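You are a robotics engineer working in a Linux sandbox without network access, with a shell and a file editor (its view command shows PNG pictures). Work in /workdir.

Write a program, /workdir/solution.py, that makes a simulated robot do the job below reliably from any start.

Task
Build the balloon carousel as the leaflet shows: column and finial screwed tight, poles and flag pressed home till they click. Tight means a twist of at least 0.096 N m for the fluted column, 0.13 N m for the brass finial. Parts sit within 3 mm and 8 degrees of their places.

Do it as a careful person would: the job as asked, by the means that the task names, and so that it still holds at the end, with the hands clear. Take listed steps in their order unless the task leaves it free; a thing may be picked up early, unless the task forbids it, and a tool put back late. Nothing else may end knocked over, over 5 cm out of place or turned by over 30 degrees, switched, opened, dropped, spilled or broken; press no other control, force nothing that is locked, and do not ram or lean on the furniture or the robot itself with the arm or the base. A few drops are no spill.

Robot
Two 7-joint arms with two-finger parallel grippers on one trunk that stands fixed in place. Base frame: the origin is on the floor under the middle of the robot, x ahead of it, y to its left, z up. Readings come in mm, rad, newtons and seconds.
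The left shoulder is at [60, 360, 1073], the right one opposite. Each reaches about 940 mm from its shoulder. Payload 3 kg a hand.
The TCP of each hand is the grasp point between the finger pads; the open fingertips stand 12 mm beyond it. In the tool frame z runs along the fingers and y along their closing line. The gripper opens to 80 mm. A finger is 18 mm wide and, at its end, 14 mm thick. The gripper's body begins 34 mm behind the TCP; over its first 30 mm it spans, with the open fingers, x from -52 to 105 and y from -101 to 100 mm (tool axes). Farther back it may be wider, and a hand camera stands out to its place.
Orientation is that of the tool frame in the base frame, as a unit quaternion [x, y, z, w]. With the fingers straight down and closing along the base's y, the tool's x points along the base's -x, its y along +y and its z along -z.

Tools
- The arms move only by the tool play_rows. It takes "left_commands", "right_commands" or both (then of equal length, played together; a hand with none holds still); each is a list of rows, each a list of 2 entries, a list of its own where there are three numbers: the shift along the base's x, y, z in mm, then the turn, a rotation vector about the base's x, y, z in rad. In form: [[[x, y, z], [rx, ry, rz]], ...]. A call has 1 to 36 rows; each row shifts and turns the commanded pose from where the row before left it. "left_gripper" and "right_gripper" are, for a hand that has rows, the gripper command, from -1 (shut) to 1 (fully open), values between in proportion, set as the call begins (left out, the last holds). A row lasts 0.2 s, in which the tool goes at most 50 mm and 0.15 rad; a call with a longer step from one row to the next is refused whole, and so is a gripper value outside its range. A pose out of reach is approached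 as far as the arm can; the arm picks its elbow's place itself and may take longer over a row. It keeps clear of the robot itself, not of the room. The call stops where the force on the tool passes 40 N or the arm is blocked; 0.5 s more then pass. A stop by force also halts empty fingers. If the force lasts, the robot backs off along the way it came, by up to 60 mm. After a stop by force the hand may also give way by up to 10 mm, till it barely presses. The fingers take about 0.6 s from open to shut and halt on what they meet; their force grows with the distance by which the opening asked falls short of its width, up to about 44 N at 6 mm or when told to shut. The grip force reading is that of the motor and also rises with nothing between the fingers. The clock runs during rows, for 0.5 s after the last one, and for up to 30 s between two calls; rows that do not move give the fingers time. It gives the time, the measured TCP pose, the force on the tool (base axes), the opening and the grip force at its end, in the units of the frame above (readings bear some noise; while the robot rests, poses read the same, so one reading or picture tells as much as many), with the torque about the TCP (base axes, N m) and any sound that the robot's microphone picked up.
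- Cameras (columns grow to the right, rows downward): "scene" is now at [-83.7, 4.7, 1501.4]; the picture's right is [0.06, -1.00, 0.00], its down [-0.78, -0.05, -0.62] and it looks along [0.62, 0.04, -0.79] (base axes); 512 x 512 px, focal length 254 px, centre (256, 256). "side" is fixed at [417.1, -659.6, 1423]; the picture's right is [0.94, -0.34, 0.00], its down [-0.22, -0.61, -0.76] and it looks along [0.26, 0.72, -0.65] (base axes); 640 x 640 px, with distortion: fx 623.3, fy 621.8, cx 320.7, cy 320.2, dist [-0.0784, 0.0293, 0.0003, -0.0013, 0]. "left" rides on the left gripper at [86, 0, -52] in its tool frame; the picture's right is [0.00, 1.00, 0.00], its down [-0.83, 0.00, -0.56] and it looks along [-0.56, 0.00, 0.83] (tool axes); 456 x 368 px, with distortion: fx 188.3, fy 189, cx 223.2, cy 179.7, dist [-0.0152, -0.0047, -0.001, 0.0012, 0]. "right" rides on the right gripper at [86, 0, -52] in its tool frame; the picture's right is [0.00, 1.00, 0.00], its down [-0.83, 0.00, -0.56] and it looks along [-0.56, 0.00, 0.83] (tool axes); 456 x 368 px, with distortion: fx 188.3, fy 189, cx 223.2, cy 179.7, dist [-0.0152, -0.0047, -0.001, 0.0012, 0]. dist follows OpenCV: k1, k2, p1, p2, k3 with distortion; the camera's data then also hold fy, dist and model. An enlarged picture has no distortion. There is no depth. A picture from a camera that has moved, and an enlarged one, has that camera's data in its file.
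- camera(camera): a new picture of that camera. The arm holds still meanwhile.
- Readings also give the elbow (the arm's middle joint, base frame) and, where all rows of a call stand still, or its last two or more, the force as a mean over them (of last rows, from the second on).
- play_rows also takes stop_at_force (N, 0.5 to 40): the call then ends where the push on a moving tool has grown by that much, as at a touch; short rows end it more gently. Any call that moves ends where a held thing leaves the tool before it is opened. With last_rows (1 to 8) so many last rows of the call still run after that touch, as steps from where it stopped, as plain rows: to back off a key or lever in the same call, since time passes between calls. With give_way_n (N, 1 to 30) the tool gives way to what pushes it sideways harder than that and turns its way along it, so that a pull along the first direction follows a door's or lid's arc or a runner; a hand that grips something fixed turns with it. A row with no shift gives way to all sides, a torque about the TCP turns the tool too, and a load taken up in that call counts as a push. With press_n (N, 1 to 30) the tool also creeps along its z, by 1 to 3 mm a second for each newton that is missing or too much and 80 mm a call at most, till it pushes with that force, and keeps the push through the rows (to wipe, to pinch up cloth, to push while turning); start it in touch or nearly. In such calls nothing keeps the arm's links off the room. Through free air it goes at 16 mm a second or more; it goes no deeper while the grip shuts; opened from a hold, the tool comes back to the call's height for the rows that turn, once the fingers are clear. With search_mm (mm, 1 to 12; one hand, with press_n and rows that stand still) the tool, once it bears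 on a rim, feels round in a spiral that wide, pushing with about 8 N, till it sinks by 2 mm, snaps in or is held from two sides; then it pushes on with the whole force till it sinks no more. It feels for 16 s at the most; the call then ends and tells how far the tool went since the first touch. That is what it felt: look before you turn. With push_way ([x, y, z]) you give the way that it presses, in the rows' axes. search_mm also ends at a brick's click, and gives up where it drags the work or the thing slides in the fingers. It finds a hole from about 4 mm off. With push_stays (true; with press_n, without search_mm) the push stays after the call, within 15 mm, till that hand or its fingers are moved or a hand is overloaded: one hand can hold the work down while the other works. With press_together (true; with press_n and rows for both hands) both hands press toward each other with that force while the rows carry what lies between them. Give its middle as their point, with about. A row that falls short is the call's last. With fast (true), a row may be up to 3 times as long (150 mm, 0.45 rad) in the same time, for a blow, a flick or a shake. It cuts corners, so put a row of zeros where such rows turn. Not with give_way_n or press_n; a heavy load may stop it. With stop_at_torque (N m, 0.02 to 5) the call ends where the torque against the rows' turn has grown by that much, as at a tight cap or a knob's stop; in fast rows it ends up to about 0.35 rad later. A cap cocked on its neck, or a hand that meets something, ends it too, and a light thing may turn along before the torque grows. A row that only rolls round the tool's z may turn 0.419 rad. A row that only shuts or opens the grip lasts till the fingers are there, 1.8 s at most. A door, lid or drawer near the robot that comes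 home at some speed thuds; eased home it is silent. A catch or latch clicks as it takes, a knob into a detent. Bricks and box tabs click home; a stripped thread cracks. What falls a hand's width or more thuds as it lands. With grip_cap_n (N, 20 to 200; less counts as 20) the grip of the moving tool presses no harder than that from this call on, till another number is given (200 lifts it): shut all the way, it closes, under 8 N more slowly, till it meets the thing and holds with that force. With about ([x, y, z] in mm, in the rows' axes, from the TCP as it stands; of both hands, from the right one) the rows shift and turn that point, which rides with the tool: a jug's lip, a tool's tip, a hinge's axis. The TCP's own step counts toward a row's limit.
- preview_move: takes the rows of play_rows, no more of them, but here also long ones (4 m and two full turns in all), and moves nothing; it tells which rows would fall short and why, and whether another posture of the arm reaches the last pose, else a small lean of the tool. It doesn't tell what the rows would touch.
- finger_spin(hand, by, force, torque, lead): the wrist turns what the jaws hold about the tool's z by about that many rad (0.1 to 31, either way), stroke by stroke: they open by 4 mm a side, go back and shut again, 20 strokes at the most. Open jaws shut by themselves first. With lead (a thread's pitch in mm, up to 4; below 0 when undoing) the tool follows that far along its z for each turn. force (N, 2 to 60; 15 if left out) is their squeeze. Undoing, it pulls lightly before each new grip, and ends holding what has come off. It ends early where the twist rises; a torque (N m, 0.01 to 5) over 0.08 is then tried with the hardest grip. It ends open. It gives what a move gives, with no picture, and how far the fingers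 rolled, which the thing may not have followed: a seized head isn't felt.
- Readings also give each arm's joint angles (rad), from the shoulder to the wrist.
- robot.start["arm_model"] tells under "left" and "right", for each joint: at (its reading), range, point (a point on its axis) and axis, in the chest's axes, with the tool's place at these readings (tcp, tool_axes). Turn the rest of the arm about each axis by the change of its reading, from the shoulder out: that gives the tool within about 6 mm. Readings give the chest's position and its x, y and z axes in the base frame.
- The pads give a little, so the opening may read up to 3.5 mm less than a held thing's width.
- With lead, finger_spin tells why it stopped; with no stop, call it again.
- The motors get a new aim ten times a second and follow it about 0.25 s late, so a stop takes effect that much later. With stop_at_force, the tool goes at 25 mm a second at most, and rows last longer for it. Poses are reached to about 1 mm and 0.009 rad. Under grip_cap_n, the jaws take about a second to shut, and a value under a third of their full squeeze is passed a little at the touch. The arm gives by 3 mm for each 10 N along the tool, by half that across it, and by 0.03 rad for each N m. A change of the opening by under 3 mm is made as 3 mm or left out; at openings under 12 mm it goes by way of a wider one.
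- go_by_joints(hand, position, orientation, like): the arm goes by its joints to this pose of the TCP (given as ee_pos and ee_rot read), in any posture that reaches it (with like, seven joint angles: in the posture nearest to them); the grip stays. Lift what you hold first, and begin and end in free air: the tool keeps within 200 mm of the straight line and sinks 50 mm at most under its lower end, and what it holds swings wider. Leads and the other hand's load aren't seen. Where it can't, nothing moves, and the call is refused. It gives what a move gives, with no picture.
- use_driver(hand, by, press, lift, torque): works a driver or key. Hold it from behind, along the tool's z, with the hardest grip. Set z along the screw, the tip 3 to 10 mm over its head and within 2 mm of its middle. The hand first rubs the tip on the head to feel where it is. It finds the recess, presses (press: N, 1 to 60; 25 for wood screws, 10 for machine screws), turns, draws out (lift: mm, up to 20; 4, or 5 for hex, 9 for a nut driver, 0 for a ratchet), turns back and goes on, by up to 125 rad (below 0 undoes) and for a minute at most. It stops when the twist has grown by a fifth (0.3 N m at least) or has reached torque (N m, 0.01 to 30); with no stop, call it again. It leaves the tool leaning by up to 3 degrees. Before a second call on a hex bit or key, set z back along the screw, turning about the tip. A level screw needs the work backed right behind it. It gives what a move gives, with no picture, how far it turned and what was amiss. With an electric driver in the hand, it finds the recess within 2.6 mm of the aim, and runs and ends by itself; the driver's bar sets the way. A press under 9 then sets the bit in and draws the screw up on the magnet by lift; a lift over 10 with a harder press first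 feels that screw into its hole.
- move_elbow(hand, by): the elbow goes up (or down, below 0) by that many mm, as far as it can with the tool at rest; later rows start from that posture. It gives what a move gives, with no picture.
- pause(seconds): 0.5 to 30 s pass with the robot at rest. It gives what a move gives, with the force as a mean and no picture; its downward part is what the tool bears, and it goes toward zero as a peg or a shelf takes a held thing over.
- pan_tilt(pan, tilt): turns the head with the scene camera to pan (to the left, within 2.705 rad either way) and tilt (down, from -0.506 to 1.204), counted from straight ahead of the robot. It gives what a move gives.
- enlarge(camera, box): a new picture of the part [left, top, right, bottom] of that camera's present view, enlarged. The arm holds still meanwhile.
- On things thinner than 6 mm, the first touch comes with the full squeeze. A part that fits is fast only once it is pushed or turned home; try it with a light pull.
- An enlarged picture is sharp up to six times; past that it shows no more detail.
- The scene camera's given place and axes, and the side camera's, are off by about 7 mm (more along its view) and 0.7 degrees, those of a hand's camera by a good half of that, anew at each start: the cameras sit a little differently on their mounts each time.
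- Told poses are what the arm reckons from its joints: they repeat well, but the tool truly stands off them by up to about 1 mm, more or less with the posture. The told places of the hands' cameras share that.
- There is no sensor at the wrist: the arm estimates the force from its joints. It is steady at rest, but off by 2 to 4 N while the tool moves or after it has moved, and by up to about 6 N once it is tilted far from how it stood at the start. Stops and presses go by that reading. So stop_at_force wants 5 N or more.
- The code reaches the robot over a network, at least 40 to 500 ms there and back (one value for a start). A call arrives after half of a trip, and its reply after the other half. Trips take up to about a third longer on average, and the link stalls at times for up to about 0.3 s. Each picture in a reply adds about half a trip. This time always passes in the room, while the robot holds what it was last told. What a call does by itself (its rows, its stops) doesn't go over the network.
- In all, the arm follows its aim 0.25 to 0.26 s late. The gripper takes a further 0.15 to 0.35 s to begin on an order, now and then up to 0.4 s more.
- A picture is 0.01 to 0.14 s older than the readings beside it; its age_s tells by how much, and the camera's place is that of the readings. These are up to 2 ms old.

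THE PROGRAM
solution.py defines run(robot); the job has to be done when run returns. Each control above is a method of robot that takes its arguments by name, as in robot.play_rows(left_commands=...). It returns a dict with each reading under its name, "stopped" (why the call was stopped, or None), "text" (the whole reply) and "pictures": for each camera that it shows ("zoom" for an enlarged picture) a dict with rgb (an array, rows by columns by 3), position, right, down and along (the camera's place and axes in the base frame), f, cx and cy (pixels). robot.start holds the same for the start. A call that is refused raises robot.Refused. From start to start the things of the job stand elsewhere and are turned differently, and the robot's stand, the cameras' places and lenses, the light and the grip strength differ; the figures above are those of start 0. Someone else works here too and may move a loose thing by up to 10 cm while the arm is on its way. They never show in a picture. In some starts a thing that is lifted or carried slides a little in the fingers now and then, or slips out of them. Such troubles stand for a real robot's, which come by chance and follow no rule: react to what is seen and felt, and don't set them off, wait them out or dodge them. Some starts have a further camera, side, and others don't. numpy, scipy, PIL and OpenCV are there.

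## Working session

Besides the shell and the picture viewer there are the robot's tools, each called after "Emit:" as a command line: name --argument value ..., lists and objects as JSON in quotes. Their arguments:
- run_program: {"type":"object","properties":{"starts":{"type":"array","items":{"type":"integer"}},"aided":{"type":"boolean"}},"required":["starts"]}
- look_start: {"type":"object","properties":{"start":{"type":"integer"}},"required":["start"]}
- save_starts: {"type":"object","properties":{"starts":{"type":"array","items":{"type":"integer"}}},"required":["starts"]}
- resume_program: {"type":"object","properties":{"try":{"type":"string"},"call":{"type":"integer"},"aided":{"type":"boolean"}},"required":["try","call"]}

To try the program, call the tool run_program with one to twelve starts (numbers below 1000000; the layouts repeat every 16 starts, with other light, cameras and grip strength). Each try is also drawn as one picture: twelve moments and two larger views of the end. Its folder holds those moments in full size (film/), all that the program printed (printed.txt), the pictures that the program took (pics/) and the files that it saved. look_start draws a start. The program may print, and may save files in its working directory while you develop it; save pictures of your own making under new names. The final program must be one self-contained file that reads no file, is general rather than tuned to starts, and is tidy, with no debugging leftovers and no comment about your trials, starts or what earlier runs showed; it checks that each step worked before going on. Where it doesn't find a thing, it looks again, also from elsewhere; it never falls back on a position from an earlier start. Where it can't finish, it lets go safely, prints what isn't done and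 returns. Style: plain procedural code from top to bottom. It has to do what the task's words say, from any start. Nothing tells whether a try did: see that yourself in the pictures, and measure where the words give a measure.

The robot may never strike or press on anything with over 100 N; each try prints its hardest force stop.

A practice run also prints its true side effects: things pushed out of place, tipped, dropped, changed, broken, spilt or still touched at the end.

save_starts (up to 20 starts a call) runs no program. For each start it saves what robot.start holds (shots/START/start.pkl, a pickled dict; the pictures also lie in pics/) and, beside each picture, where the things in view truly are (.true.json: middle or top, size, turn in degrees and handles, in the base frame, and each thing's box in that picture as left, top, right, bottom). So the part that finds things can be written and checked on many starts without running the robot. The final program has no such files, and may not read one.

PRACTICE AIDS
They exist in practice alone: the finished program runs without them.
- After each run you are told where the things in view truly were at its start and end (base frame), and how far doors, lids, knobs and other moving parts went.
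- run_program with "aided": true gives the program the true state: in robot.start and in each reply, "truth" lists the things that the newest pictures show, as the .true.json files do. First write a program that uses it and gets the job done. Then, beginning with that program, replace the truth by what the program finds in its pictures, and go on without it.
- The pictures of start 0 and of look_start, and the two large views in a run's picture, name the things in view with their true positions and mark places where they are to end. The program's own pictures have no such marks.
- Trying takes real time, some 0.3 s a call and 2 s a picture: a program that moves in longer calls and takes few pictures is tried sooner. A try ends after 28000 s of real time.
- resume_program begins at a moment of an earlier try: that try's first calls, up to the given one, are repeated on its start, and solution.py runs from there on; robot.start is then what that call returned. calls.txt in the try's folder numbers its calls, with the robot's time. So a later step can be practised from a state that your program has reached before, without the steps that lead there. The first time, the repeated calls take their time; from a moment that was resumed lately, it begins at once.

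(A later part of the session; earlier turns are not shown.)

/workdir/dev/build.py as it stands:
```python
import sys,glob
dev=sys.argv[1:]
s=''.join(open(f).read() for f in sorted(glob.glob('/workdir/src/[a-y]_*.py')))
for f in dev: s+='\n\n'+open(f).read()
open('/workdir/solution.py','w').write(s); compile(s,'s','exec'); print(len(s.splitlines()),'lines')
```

```bash
cd /workdir; grep -n -B12 -A6 '>>>>>>' runs/050_start108/trace.txt | cut -c1-190 | sed -n 30,140p; for s in 101 103 104 105 106 107 108 109 110 111 112 113; do echo -n "$s: "; grep -h 'tighten' runs/050_start$s/trace.txt | awk '{printf "%s %s; ", $5,$7}'; echo -n " snaps: "; grep -c 'snap' runs/050_start$s/trace.txt; done
```

```text
299-   738  401   carry {..}  -> ! 
300-   738  401  put_on canopy  -> ! 
301-   738  401 fit_part canopy  -> ! 
302:>>>>>> Looking again: stopped (left hand): the held thing left the tool; the commanded pose is now the measured one.
303-   743  405 back_off   -> None 
304-   773  434   base_turn [3] 3.14  -> -0.00 
305-   773  434  find_base [16]  -> None 
306-   773  434  search [16] canopy arr(368515, 3)  -> (<[676.2 286.2 719.8] h-57 t0.0>,0.79) 
307-   773  434  search [16] finial arr(368515, 3)  -> (<[851.5 316.6 718.3] h-123 t0.0>,0.73) 
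308-   773  434  search [16] flag arr(368515, 3)  -> (<[747.6 453.4 728.2] h37 t102.4>,0.64) 
--
319-      balloon green <[662.1  25.1 779.9] h-171 t0.0>
320-      canopy <[676.2 286.2 719.8] h-57 t0.0>
321-      finial <[851.5 316.6 718.3] h-123 t0.0>
322-      flag <[747.6 453.4 728.2] h37 t102.4>
323-      levels [719.3, 719.1] wall 544 offs [array([ 1.3, -0.5, -1.7,  3.4,  1.5,  1. ]), array([-0.4, -0.9,  9.1,  1.1,  8.4,  1.5])]
324-   787  438   locate [1] canopy  -> 0.62 <[676.2 286.  719.2] h-57 t0.0>
325-   796  443   lower left 37.92  -> 0.32 z [676.  286.1 759.1] F [-2.9, -0.1, -0.2] op 36.5 clicked False
326-   797  444  pick_up canopy {..}  -> True left w 22.0 slant 0 <[ 0.  -0.  38.8] h-108 t180.0>
327-            *** 446 play_rows ['stopped in row 3 (left hand): the held thing left the tool; the commanded pose is now the ']
328-   800  446   carry {..}  -> ! 
329-   800  446  put_on canopy  -> ! 
330-   800  446 fit_part canopy  -> ! 
331:>>>>>> Looking again: stopped in row 3 (left hand): the held thing left the tool; the commanded pose is now the measured one.
332-   806  450 back_off   -> None 
333-   832  478   base_turn [3] 3.14  -> -0.02 
334-   832  478  find_base [16]  -> None 
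335-   832  478  search [16] canopy arr(368515, 3)  -> (<[683.  281.2 719.3] h37 t0.0>,0.75) 
336-   832  478  search [16] finial arr(368515, 3)  -> (<[851.  316.4 718.4] h84 t0.0>,0.74) 
337-   832  478  search [16] flag arr(368515, 3)  -> (<[747.  453.2 728. ] h36 t100.8>,0.63) 
--
346-      balloon blue <[712.6  65.2 780.9] h-112 t0.0>
347-      balloon yellow <[621.3  76.6 780.9] h-8 t0.0>
348-      balloon green <[661.3  25.2 780.9] h-172 t0.0>
349-      canopy <[683.  281.2 719.3] h37 t0.0>
350-      finial <[851.  316.4 718.4] h84 t0.0>
351-      flag <[747.  453.2 728. ] h36 t100.8>
352-      levels [719.3, 719.1] wall 544 offs [array([ 1.3, -0.5, -1.7,  3.4,  1.5,  1. ]), array([-0.4, -0.9,  9.1,  1.1,  8.4,  1.5])]
353-   848  482   locate [1] canopy  -> 0.26 <[682.8 281.3 719.2] h37 t0.0>
354-   856  487   lower left 37.22  -> 0.12 z [683.3 281.9 758.9] F [-2.3, 0.0, -0.9] op 36.9 clicked False
355-   858  488  pick_up canopy {..}  -> True left w 23.4 slant 0 <[ 0.  -0.  39.6] h83 t180.0>
356-            *** 489 play_rows ['stopped in row 4 (left hand): the held thing left the tool; the commanded pose is now the ']
357-   859  489 fit_part canopy  -> ! 
358:>>>>>> Looking again: stopped in row 4 (left hand): the held thing left the tool; the commanded pose is now the measured one.
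359-   865  493 back_off   -> None 
360-   896  523   base_turn [3] 3.14  -> -0.00 
361-   896  523  find_base [16]  -> None 
362-   896  523  search [16] canopy arr(368515, 3)  -> (<[683.4 281.3 719.4] h-142 t0.0>,0.77) 
363-   896  523  search [16] finial arr(368515, 3)  -> (<[850.8 315.8 718.8] h95 t0.0>,0.72) 
364-   896  523  search [16] flag arr(368515, 3)  -> (<[746.9 452.5 728.1] h36 t101.4>,0.62) 
--
618-  1486  862   lower left 47.50  -> -1.10 z [664.8  68.2 927.8] F [-1.2, 0.0, -2.5] op 26.6 clicked False
619-  1488  863  come_down_on flag [-2.58  0.56] -0.02  -> left 
620-            *** 866 play_rows ['heard: snap']
621-  1492  866  press left  -> None z [663.9  68.2 927.1] F [-4.2, 0.6, 12.5] op 12.8 clicked True
622-  1496  869     base_turn [1] 0.60  -> 0.00 
623-  1496  869     fit [1] canopy <[664.7  68.  853.3] h-103 t0.0> [1] [6] riders=[0] -> (<[664.6  68.1 853.3] h-103 t0.0>,0.79) 
624-  1496  869    look_at_base left  -> True <[664.6  68.1 719.3] h76 t0.0>
625-  1496  870    fit [1] flag <[664.4  68.2 913.1] h-149 t0.0> [1] [6] pivot=0 -> (<[664.4  68.2 913. ] h-149 t0.6>,0.70) 
626-  1496  870   gauge left flag  -> True 
627-  1496  870  inspect left flag  -> None <[  0.    0.  193.7] h135 t0.0>
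628-  1496  870 fit_part flag  -> None 
629-  1503  873 finish   -> None 
630:>>>>>> The carousel is built.
631:>>>>>> real 2068 cpu 152
101: column 0.20; finial 0.22;  snaps: 5
103: column 0.17; finial 0.38;  snaps: 5
104: column 0.20; finial 0.21;  snaps: 5
105: column 0.22; finial 0.23;  snaps: 5
106: column 0.17; finial 0.19;  snaps: 5
107: column 0.23; finial 0.16; finial 0.23;  snaps: 5
108: column 0.21; finial 0.15; finial 0.18;  snaps: 5
109: column 0.23; finial 0.20;  snaps: 6
110: column 0.16; finial 0.22;  snaps: 5
111: column 0.24; finial 0.25;  snaps: 5
112: column 0.18; finial 0.22;  snaps: 5
113: column 0.24; finial 0.22;  snaps: 5
```

```bash
cd /workdir; python3 dev/build.py; wc -l solution.py; grep -n -i 'trace\|debug\|truth\|open(\|pickle\|np.save\|imwrite' solution.py; sed -n 1,330p solution.py
```

```text
2304 lines
2304 solution.py
"""Build the balloon carousel with two arms.

Lengths are in mm and angles in rad. A pose is a pair (place, axes), the axes
being the columns of a rotation matrix. A part's own frame has its origin at
its foot and its z along its axis.
"""
import re

import cv2
import numpy as np
from scipy import ndimage
from scipy.optimize import least_squares
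from scipy.spatial import cKDTree
from scipy.spatial.distance import cdist
from scipy.spatial.transform import Rotation
from scipy.stats import siegelslopes

HANDS = ("left", "right")
UP = np.array([0.0, 0.0, 1.0])
LEVEL = np.eye(3)
FINGERS_DOWN = np.diag([-1.0, 1.0, -1.0])
CAMERA_AT = np.array([86.3, 0.0, -52.0])
CAMERA_LEAN = 0.5972
CAMERA_AXES = Rotation.from_euler("zy", [np.pi / 2, -CAMERA_LEAN]).as_matrix()

state = {}  # the latest readings, and all that is known about the cameras and the room
arms = {}  # the joints of each arm
things = {}  # the poses of the parts by name, but for one that is in a hand
seats = {}  # the poses of the parts that are on the carousel, in the base's frame
load = {}  # the part that is in a hand: its name, the hand, its pose in the tool frame and how it was taken


class Setback(Exception):
    """A step did not go as it should have."""


# ---------------------------------------------------------------- geometry

def turn(vector):
    """Rotation matrices of rotation vectors."""
    vector = np.asarray(vector, float)
    return Rotation.from_rotvec(vector.reshape(-1, 3)).as_matrix().reshape(vector.shape[:-1] + (3, 3))


def turn_vector(axes):
    """Rotation vectors of rotation matrices."""
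    return Rotation.from_matrix(axes.reshape(-1, 3, 3)).as_rotvec().reshape(axes.shape[:-2] + (3,))


def about(axis, angle):
    """Rotation matrices about x, y or z (0, 1, 2)."""
    return turn(np.multiply.outer(angle, LEVEL[axis]))


def unit(vector):
    return vector / np.maximum(np.linalg.norm(vector, axis=-1, keepdims=True), 1e-9)


def place_points(pose, points):
    """Points given in a pose's frame, in the outer frame; the pose may be many poses."""
    return points @ np.swapaxes(pose[1], -1, -2) + pose[0][..., None, :]


def compose(outer, inner):
    return outer[0] + (outer[1] @ inner[0][..., None])[..., 0], outer[1] @ inner[1]


def invert(pose):
    back = np.swapaxes(pose[1], -1, -2)
    return -(back @ pose[0][..., None])[..., 0], back


def raised(pose, height):
    return pose[0] + height * UP, pose[1]


def heading(axes):
    """The direction of a frame's x, seen from above."""
    return np.arctan2(axes[..., 1, 0], axes[..., 0, 0])


def tilt(axes):
    """The angle between a frame's z and the vertical."""
    return np.arccos(np.clip(axes[..., 2, 2], -1, 1))


def wrap(angle, period=2 * np.pi):
    return (angle + period / 2) % period - period / 2


def ring(radius, height, count, centre=(0, 0)):
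    angle = (np.arange(count) + 0.5) * 2 * np.pi / count
    return np.stack([centre[0] + radius * np.cos(angle), centre[1] + radius * np.sin(angle),
                     np.full(count, float(height))], 1)


def on_axis(low, high, count):
    return np.outer(np.linspace(low, high, count), UP)


def grid(*ranges):
    return np.stack(np.meshgrid(*ranges, indexing="ij"), -1).reshape(-1, len(ranges)).astype(float)


# ---------------------------------------------------------------- the parts

BASE_TOP = 42.0
SOCKETS = np.array([[46.0, 0, 0], [0, 46.0, 0], [-46.0, 0, 0], [0, -46.0, 0]])
PENNANT = np.array([[1.2, 0, 23.0], [20.0, 0, 29.0], [1.2, 0, 35.0]])
BULB = np.concatenate([ring(9, 27, 6), ring(11, 35, 8), ring(7, 42, 6), ring(5, 34, 5)])

# profile: the outline as (radius, height, whether that corner shows as a line)
# circles: lines on flat faces as (x, y, height, radius, the way the face looks)
# marks:   (colour, points that show it, the share of them that should)
# key:     the middle and the radius of the patch that shows the first mark's colour
SHAPES = {
    "base": dict(
        profile=[(0, 0, 0), (55, 0, 0), (55, 3.5, 0), (67.8, 3.5, 0), (67.8, 8, 0), (62, 8, 0), (62, 30, 0),
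                 (66.4, 30, 0), (66.5, 42, 1), (4, 42, 0), (4, 52.8, 0), (2.8, 54, 0), (0, 54, 0)],
        circles=[(x, y, 42.4, r, 1) for x, y, _ in SOCKETS for r in (7.5, 3.2)],
        marks=[("mahogany", np.concatenate([ring(26, 42, 12), ring(59, 42, 16)]), 0.6),
               ("brass", np.concatenate([ring(5.4, 42.4, 4, at) for at in SOCKETS]), 0.5)],
        key=((0, 0, 42), 55)),
    "column": dict(
        profile=[(0, 0, 0), (11.7, 0, 0), (11.8, 3.3, 0), (12.3, 3.3, 1), (12.3, 5.6, 1), (11.8, 5.6, 0),
                 (11.8, 96.4, 0), (12.3, 96.4, 1), (12.3, 98.6, 1), (11.8, 98.6, 0), (11.7, 101.2, 0), (2.7, 101.2, 1),
                 (2.7, 138, 0), (2, 139, 0), (0, 139, 0)],
        circles=[],
        marks=[("brass", on_axis(108, 136, 8), 0.7), ("cream", on_axis(12, 75, 10), 0.7)],
        key=((0, 0, 120), 4)),
    "pole": dict(
        profile=[(0, 0, 0), (1.8, 0, 0), (2.9, 1.7, 0), (2.9, 11, 0), (6.1, 11, 0), (6.3, 28, 0), (5.3, 29.3, 0),
                 (2.9, 29.3, 0), (2.9, 119, 0), (1.3, 122, 0), (0, 122, 0)],
        circles=[],
        marks=[("brass", np.concatenate([ring(4, 16, 4), ring(4, 26, 4)]), 0.7), ("brass", on_axis(36, 75, 8), 0.7),
               ("brass", on_axis(80, 119, 8), 0.7)],
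        key=((0, 0, 21), 6)),
    "balloon": dict(
        profile=[(0, 0, 0), (6.1, 0, 0), (7.7, 8, 1), (5.5, 8, 0), (5.6, 12.9, 1), (13.5, 26.8, 0), (15.2, 33.5, 0),
                 (14.6, 40.6, 0), (11.4, 46.5, 0), (3.4, 50, 0), (0, 50, 0)],
        circles=[(0, 0, 50, 3.4, 1), (0, 0, 0, 4.2, -1)],
        marks=[("own", BULB, 0.25), ("cream", BULB, 0.25), ("tinted", ring(4, 4, 6), 0.5)],
        key=((0, 0, 35), 12)),
    "canopy": dict(
        profile=[(0, 0, 0), (59.8, 0, 0), (59.7, 11.8, 1), (38, 12, 1), (11.7, 25, 1), (11.9, 37, 1), (11, 38, 0),
                 (0, 38, 0)],
        circles=[(x, y, 12.1, r, 1) for x, y, _ in SOCKETS for r in (7, 3.75)] + [(0, 0, 38, 3.55, 1)],
        marks=[("red", ring(56, 12, 24), 0.7), ("cream", ring(30, 16, 23), 0.25),
               ("brass", np.concatenate([ring(5.5, 12, 4, at) for at in SOCKETS]), 0.4)],
        key=((0, 0, 12), 55)),
    "finial": dict(
        profile=[(0, 0, 0), (9.2, 0, 0), (12.1, 3, 0), (12.4, 12.5, 0), (11.4, 15.5, 0), (8.8, 19, 0), (6.2, 21, 0),
                 (2, 21, 0), (2, 27.7, 0), (1.4, 29, 0), (0, 29, 0)],
        circles=[(0, 0, 0, 3.6, -1)],
        marks=[("brass", np.concatenate([ring(9, 5, 6), ring(9, 13, 6), on_axis(8, 26, 4)]), 0.75)],
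        key=((0, 0, 10), 10)),
    "flag": dict(
        profile=[(0, 0, 0), (6.4, 0, 1), (6.95, 10, 1), (2.8, 14.4, 0), (1.2, 14.6, 0), (1.1, 36, 0), (0, 36, 0)],
        circles=[(0, 0, 0, 3.3, -1)],
        marks=[("teal", np.array([[3, 0, 25], [3, 0, 33], [6, 0, 29], [10, 0, 29], [15, 0, 29.0]]), 0.4),
               ("cream", np.concatenate([ring(5, 2, 5), ring(5, 9, 5)]), 0.5), ("tinted", on_axis(17, 33, 6), 0.3)],
        key=((7.5, 0, 29), 4)),
}
# what shows how a round part is turned about its axis: a colour, points that have it, and the way that they face
TELLTALES = dict(
    canopy=("brass", np.concatenate([ring(5.4, 12, 8, at) for at in SOCKETS]), 2),
    flag=("teal", np.array([(x, 0, 29 + z * (20 - x) / 4) for x in range(3, 19, 2) for z in (-1, 0, 1)]), 1))
LYING = dict(column=1.57, pole=1.6, balloon=1.35, finial=1.57, flag=1.68)  # a part's tilt when it has fallen over
COLOURS = ("red", "blue", "yellow", "green")
POLES = tuple(f"pole {number}" for number in (1, 2, 3, 4))
BALLOONS = tuple(f"balloon {colour}" for colour in COLOURS)
SEARCH_ORDER = ("canopy", *BALLOONS, "column", *POLES, "finial", "flag")


def kind_of(name):
    return name.split()[0]


def length_of(kind):
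    return SHAPES[kind]["profile"][-1][1]


def radius_of(kind):
    return max(corner[0] for corner in SHAPES[kind]["profile"])


def key_of(kind):
    return np.array(SHAPES[kind]["key"][0], float)


def marks_of(name):
    return [(colour.replace("own", name.split()[-1]), *rest) for colour, *rest in SHAPES[kind_of(name)]["marks"]]


def radius_at(kind, level):
    """A part's radius at levels along its axis; below zero beyond its ends."""
    radius, height, _ = np.array(SHAPES[kind]["profile"][1:-1], float).T
    return np.interp(level, height + 1e-6 * np.arange(len(height)), radius, left=-9, right=-9)


def lowest(kind, pose):
    """The height of a part's lowest point."""
    radius, height, _ = np.array(SHAPES[kind]["profile"], float).T
    lean = tilt(pose[1])[..., None]
    return pose[0][..., 2] + (height * np.cos(lean) - radius * np.sin(lean)).min(-1)


def make_balls(kind):
    """A part as balls (x, y, z, radius) in its own frame."""
    if kind in ("base", "canopy"):
        levels = {"base": [(64, 4), (61, 20), (61, 38), (52, 38), (42, 38), (30, 38), (16, 38), (0.1, 50)],
                  "canopy": [(56, 4), (56, 8), (47, 8), (37, 9), (27, 13), (17, 18), (8, 27), (8, 34)]}[kind]
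        centres = np.concatenate([ring(r, z, max(1, int(2 * np.pi * r / 7))) for r, z in levels])
        return np.column_stack([centres, np.full(len(centres), 4.0)])
    chain = {"column": [(z, 12) for z in range(12, 91, 6)] + [(z, 3) for z in range(103, 137, 3)],
             "pole": [(z, 3) for z in range(3, 120, 4)] + [(z, 6.5) for z in (17, 21, 25)],
             "balloon": [(7, 7), (15, 7), (24, 10.5), (34.5, 15.5)],
             "finial": [(10, 11), (27, 2)],
             "flag": [(7, 7)] + [(z, 1.5) for z in range(16, 36, 3)]}[kind]
    balls = [(0, 0, z, r) for z, r in chain]
    if kind in ("column", "finial"):
        for height in {"column": (3, 99), "finial": (5, 11)}[kind]:
            balls += [(*centre, 3) for centre in ring(9.2, height, 10)]
    if kind == "flag":
        balls += [(*centre, 2) for centre in ring(4.4, 2, 8)]
        balls += [(x, 0, z, 1.5) for x, z in ((5, 26), (5, 32), (9, 27), (9, 31), (13, 29), (18, 29))]
    return np.array(balls, float)


BALLS = {kind: make_balls(kind) for kind in SHAPES}


def balls_at(kind, pose):
    centres = place_points(pose, BALLS[kind][:, :3])
    return np.concatenate([centres, np.broadcast_to(BALLS[kind][:, 3:], centres.shape[:-1] + (1,))], -1)


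# ---------------------------------------------------------------- pictures

def make_view(hand, picture, opening):
    """A picture with its camera's pose and the pose of the tool that carries the camera."""
    axes = turn(turn_vector(np.stack([picture["right"], picture["down"], picture["along"]], 1)))
    told = (np.array(picture["position"], float), axes)
    return dict(hand=hand, rgb=picture["rgb"], f=picture["f"], told=told, opening=opening,
                centre=np.array([picture["cx"], picture["cy"]]) - 0.5,
                tool=compose(told, invert((CAMERA_AT, CAMERA_AXES))))


def camera_pose(view, offset=None):
    """Where the camera truly is: its told pose, corrected by how it sits on its mount."""
    offset = state["offset"][view["hand"]] if offset is None else offset
    return compose(view["told"], (offset[:3], turn(offset[3:])))


def project(view, points, offset=None):
    """Pixels and depths of points."""
    eye, axes = camera_pose(view, offset)
    seen = (points - eye) @ axes
    depth = np.maximum(seen[..., 2], 1.0)
    return seen[..., :2] / depth[..., None] * view["f"] + view["centre"], depth


def in_frame(view, pixels, border=3):
    height, width = view["rgb"].shape[:2]
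    return ((pixels > border) & (pixels < [width - 1 - border, height - 1 - border])).all(-1)


def lookup(image, pixels):
    """Values at the nearest pixels."""
    column = np.clip(np.rint(pixels[..., 0]), 0, image.shape[1] - 1).astype(int)
    row = np.clip(np.rint(pixels[..., 1]), 0, image.shape[0] - 1).astype(int)
    return image[row, column]


def balance_white(views):
    """The table is grey and fills most of these pictures: its colour gives the camera's cast."""
    pixels = np.concatenate([view["rgb"][::4, ::4].reshape(-1, 3) for view in views]) + 1.0
    chroma = np.log(pixels[:, [0, 2]] / pixels[:, [1]])
    counts, reds, blues = np.histogram2d(*chroma.T, bins=100, range=[(-0.5, 0.5)] * 2)
    counts = ndimage.gaussian_filter(counts, 1.2)
    peaks = np.argwhere((counts == ndimage.maximum_filter(counts, 5)) & (counts > 0.35 * counts.max()))
    red, blue = peaks[np.argmax(peaks[:, 1] - peaks[:, 0])]  # walls and paper are warmer than the table
    grey = np.linalg.norm(chroma - [reds[red] + 0.005, blues[blue] + 0.005], axis=1) < 0.04
    return np.median(pixels[grey], 0)


def balanced(view, blur):
    return cv2.GaussianBlur((view["rgb"] / state["white"][view["hand"]]).astype(np.float32), (0, 0), blur)


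def colour_mask(view, colour):
    """The pixels of a view that have a named colour."""
    if "colours" not in view:
        hue, strength, light = cv2.split(cv2.cvtColor(balanced(view, 0.7), cv2.COLOR_RGB2HSV))
        hue = (hue + 60) % 360 - 60

        def having(low, high, least, most=1.1):
            return (hue > low) & (hue < high) & (strength > least) & (strength < most)

        view["colours"] = dict(
            table=(strength < 0.05) & (light > 0.3), cream=having(15, 75, 0.055, 0.3) & (light > 0.35),
            red=having(-16, 5, 0.3), mahogany=having(5, 18, 0.2), wood=having(27, 36, 0.4, 0.68),
            brass=having(24, 52, 0.58) | having(37, 52, 0.48), yellow=having(38, 52, 0.47),
            green=having(108, 150, 0.22), teal=having(160, 198, 0.2), blue=having(207, 236, 0.25),
            tinted=strength > 0.3)
    return view["colours"][colour]


def gradients(view):
    """Slopes of the picture's three colours along its rows and columns, in units of its grain."""
    if "slopes" not in view:
        image = np.log(balanced(view, 1.0) + 0.2)
        slopes = [cv2.Sobel(image, cv2.CV_32F, *order, ksize=3) / 8 for order in ((1, 0), (0, 1))]
        grain = np.percentile(np.sqrt((slopes[0] ** 2 + slopes[1] ** 2).sum(2)), 30)
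        view["slopes"] = [slope / (0.012 + 2 * grain) for slope in slopes]
    return view["slopes"]


def edge_strength(right, down, normal):
    """How much of an edge with this normal the slopes show."""
    across = right * normal[..., :1] + down * normal[..., 1:]
    along = right * normal[..., 1:] - down * normal[..., :1]
    return np.maximum(np.sqrt((across ** 2).sum(-1)) - 1.2 * np.sqrt((along ** 2).sum(-1)), 0)


def edge_maps(view):
    """For each pixel and twelve directions, how surely an edge runs there."""
    if "edges" not in view:
        right, down = gradients(view)
        xx, xy, yy = (right * right).sum(2), (right * down).sum(2), (down * down).sum(2)
```

```bash
cd /workdir; sed -n 285,302p runs/050_start108/trace.txt | cut -c1-200; echo ...; sed -n 374,400p runs/050_start108/trace.txt | cut -c1-200; python3 dev/calls.py 050_start108 394 402 | cut -c1-420; python3 dev/calls.py 050_start108 443 446 | cut -c1-420;  python3 dev/calls.py 050_start108 487 489 | cut -c1-420
```

```text
   696  378   look_at_seat [-46.   0.  60.]  -> [661.59  26.07 779.36] 
   709  383   lower right 54.99 6  -> 0.29 z [662.7  26.2 856.6] F [-0.6, -0.3, 2.7] op 29.5 clicked False
   712  385  put_on balloon green  -> None 
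   712  386     base_turn [1] 0.60  -> 0.00 
   712  386     fit [1] base <[667.1  71.7 719.1] h83 t0.0> [1] [6] riders=[4] -> (<[667.   71.8 719.5] h83 t0.1>,0.80) 
   712  386    look_at_base right  -> True <[667.   71.8 719.5] h83 t0.0>
   712  387    fit [1] balloon <[661.6  26.1 779. ] h-172 t0.0> [1] [6] pivot=0 -> (<[661.3  25.3 780.3] h-172 t0.6>,0.72) 
   712  387   gauge right balloon green  -> True 
   712  387  inspect right balloon green  -> None <[-46.    0.   60.8] h105 t0.0>
   712  387 fit_part balloon green  -> None 
   725  394   locate [1] canopy  -> 0.83 <[637.9 368.6 719.2] h-59 t0.0>
   733  398   lower left 37.62  -> -0.38 z [638.3 368.6 758.4] F [-2.2, 0.3, -0.7] op 36.4 clicked False
   734  399  pick_up canopy {..}  -> True left w 22.7 slant 0 <[ 0.   0.  39.3] h-106 t180.0>
            *** 401 go_by_joints ['stopped (left hand): the held thing left the tool; the commanded pose is now the measured ', 'posture off by [-0.17  0.04  0.02  0.18 -0.   -0.24  0.07]']
   738  401   carry {..}  -> ! 
   738  401  put_on canopy  -> ! 
   738  401 fit_part canopy  -> ! 
>>>>>> Looking again: stopped (left hand): the held thing left the tool; the commanded pose is now the measured one.
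...
      balloon yellow <[621.6  76.6 780.4] h-8 t0.0>
      balloon green <[661.5  25.2 780.4] h-172 t0.0>
      canopy <[683.4 281.3 719.4] h-142 t0.0>
      finial <[850.8 315.8 718.8] h95 t0.0>
      flag <[746.9 452.5 728.1] h36 t101.4>
      levels [719.3, 719.1] wall 544 offs [array([ 1.3, -0.5, -1.7,  3.4,  1.5,  1. ]), array([-0.4, -0.9,  9.1,  1.1,  8.4,  1.5])]
   907  527   locate [1] canopy  -> 0.72 <[683.5 282.  719.3] h-142 t0.0>
   916  532   lower left 38.52  -> 0.22 z [683.  281.8 759. ] F [-1.5, -0.7, -0.7] op 36.5 clicked False
   917  533  pick_up canopy {..}  -> True left w 23.4 slant 0 <[ 0.  -0.  39.6] h7 t180.0>
   924  537   carry {..}  -> 2 
   924  538    fit_load {..} False  -> (<[667.2  71.3 917.5] h-97 t0.5>,0.81) 
   924  538   look_at_load   -> None <[-0.9  0.  40.1] h7 t179.8><[666.9  71.8 916.9] h-97 t0.5>
   924  539     base_turn [1] 0.60  -> -0.30 
   924  539     fit [1] base <[667.6  70.8 719.3] h83 t0.0> [1] [6] riders=[4] -> (<[667.7  71.  719.6] h83 t0.1>,0.82) 
   924  539     fit [1] base <[667.6  70.8 719.3] h66 t0.0> [1] [6] riders=[4] -> (<[667.7  70.9 719.5] h67 t0.1>,0.61) 
   924  539    look_at_base left  -> True <[667.7  71.  719.6] h83 t0.0>
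   924  539   look_at_seat [  0.   0. 134.]  -> [667.73  70.95 853.55] 
   933  542   lower left 52.71 6  -> 1.21 z [668.3  69.8 893.4] F [-2.7, 1.4, 2.9] op 23.4 clicked False
   937  544  put_on canopy  -> None 
   937  545     base_turn [1] 0.60  -> 0.00 
   937  545     fit [1] canopy <[668.1  70.2 853.3] h-96 t0.0> [1] [6] riders=[0] -> (<[668.2  70.4 853.4] h-96 t0.0>,0.79) 
   937  545    look_at_base left  -> True <[668.2  70.5 719.4] h83 t0.0>
   937  546    fit [1] canopy <[668.3  70.5 853.4] h-96 t0.0> [1] [6] pivot=0 -> (<[668.2  70.5 853.4] h-96 t0.2>,0.79) 
   937  546   gauge left canopy  -> True 
   937  546  inspect left canopy  -> None <[  0.   0. 134.] h-180 t0.0>
   937  546 fit_part canopy  -> None 
   946  551   locate [1] finial  -> 0.63 <[851.2 316.2 719.2] h95 t0.0>
394 enlarge left pick_up
395 play_ l 1x [ 0.   0.8 -0.3] [ 0. -0. -0.] {} -> [637.5, 368.9, 797.0] F [-2.6, 0.5, -1.1] Tz 0.1 op 36.4 
396 play_ l 1x [ 0.4 -0.3 -0.2] [0. 0. 0.] {} -> [637.5, 368.9, 797.0] F [-2.7, 0.5, -1.0] Tz 0.11 op 36.4 
397 play_ l 1x [ 0.4 -0.3 -0.2] [0. 0. 0.] {} -> [637.9, 368.3, 796.4] F [-1.7, 0.8, -1.3] Tz 0.02 op 36.4 
398 play_ l 17x [  0.    0.  -37.6] [0. 0. 0.] {'stop_at_force': 7} -> [638.3, 368.6, 758.4] F [-2.2, 0.3, -0.7] Tz 0.22 op 36.4 
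399 play_ l 1x [0. 0. 0.] [0. 0. 0.] {'left_gripper': -1.0, 'grip_cap_n': 200} -> [638.4, 368.5, 758.5] F [-2.0, 0.1, -0.9] Tz 0.21 op 22.7 
400 play_ l 4x [ 0.  0. 38.] [0. 0. 0.] {} -> [637.6, 368.5, 796.5] F [-1.4, 2.0, -1.8] Tz -0.07 op 22.7 
401 go_by l  {} -> [690.9, 172.7, 942.5] F [-2.2, -0.9, 0.6] Tz -0.17 op 0.0 stopped (left hand): the held thing left the tool; the commanded pose 
402 pause r  {'seconds': 1} -> [340.4, -380.1, 1160.0] F [-0.1, -0.3, 0.4] Tz 0.05 op 43.6 
443 play_ l 17x [  0.    0.  -37.9] [0. 0. 0.] {'stop_at_force': 7} -> [676.0, 286.1, 759.1] F [-2.9, -0.1, -0.2] Tz 0.27 op 36.5 
444 play_ l 1x [0. 0. 0.] [0. 0. 0.] {'left_gripper': -1.0, 'grip_cap_n': 200} -> [675.8, 286.2, 758.0] F [-2.1, -0.6, -0.9] Tz 0.25 op 22.0 
445 play_ l 4x [ 0.  0. 38.] [0. 0. 0.] {} -> [675.3, 286.2, 797.2] F [-2.1, 0.5, -2.4] Tz -0.15 op 22.0 
446 play_ l 3x [ 0.  -0.7 74.4] [-0.  0. -0.] {} -> [676.5, 285.2, 862.9] F [-2.1, 0.3, -1.8] Tz 0.09 op 0.0 stopped in row 3 (left hand): the held thing left the tool; the comman
487 play_ l 16x [  0.    0.  -37.2] [0. 0. 0.] {'stop_at_force': 7} -> [683.3, 281.9, 758.9] F [-2.3, 0.0, -0.9] Tz 0.26 op 36.9 
488 play_ l 1x [0. 0. 0.] [0. 0. 0.] {'left_gripper': -1.0, 'grip_cap_n': 200} -> [683.4, 281.9, 758.8] F [-2.0, 0.1, -1.0] Tz 0.26 op 23.4 
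489 play_ l 4x [ 0.  0. 38.] [0. 0. 0.] {} -> [683.4, 282.2, 793.6] F [-1.1, 0.3, -2.3] Tz -0.08 op 0.0 stopped in row 4 (left hand): the held thing left the tool; the comman
```

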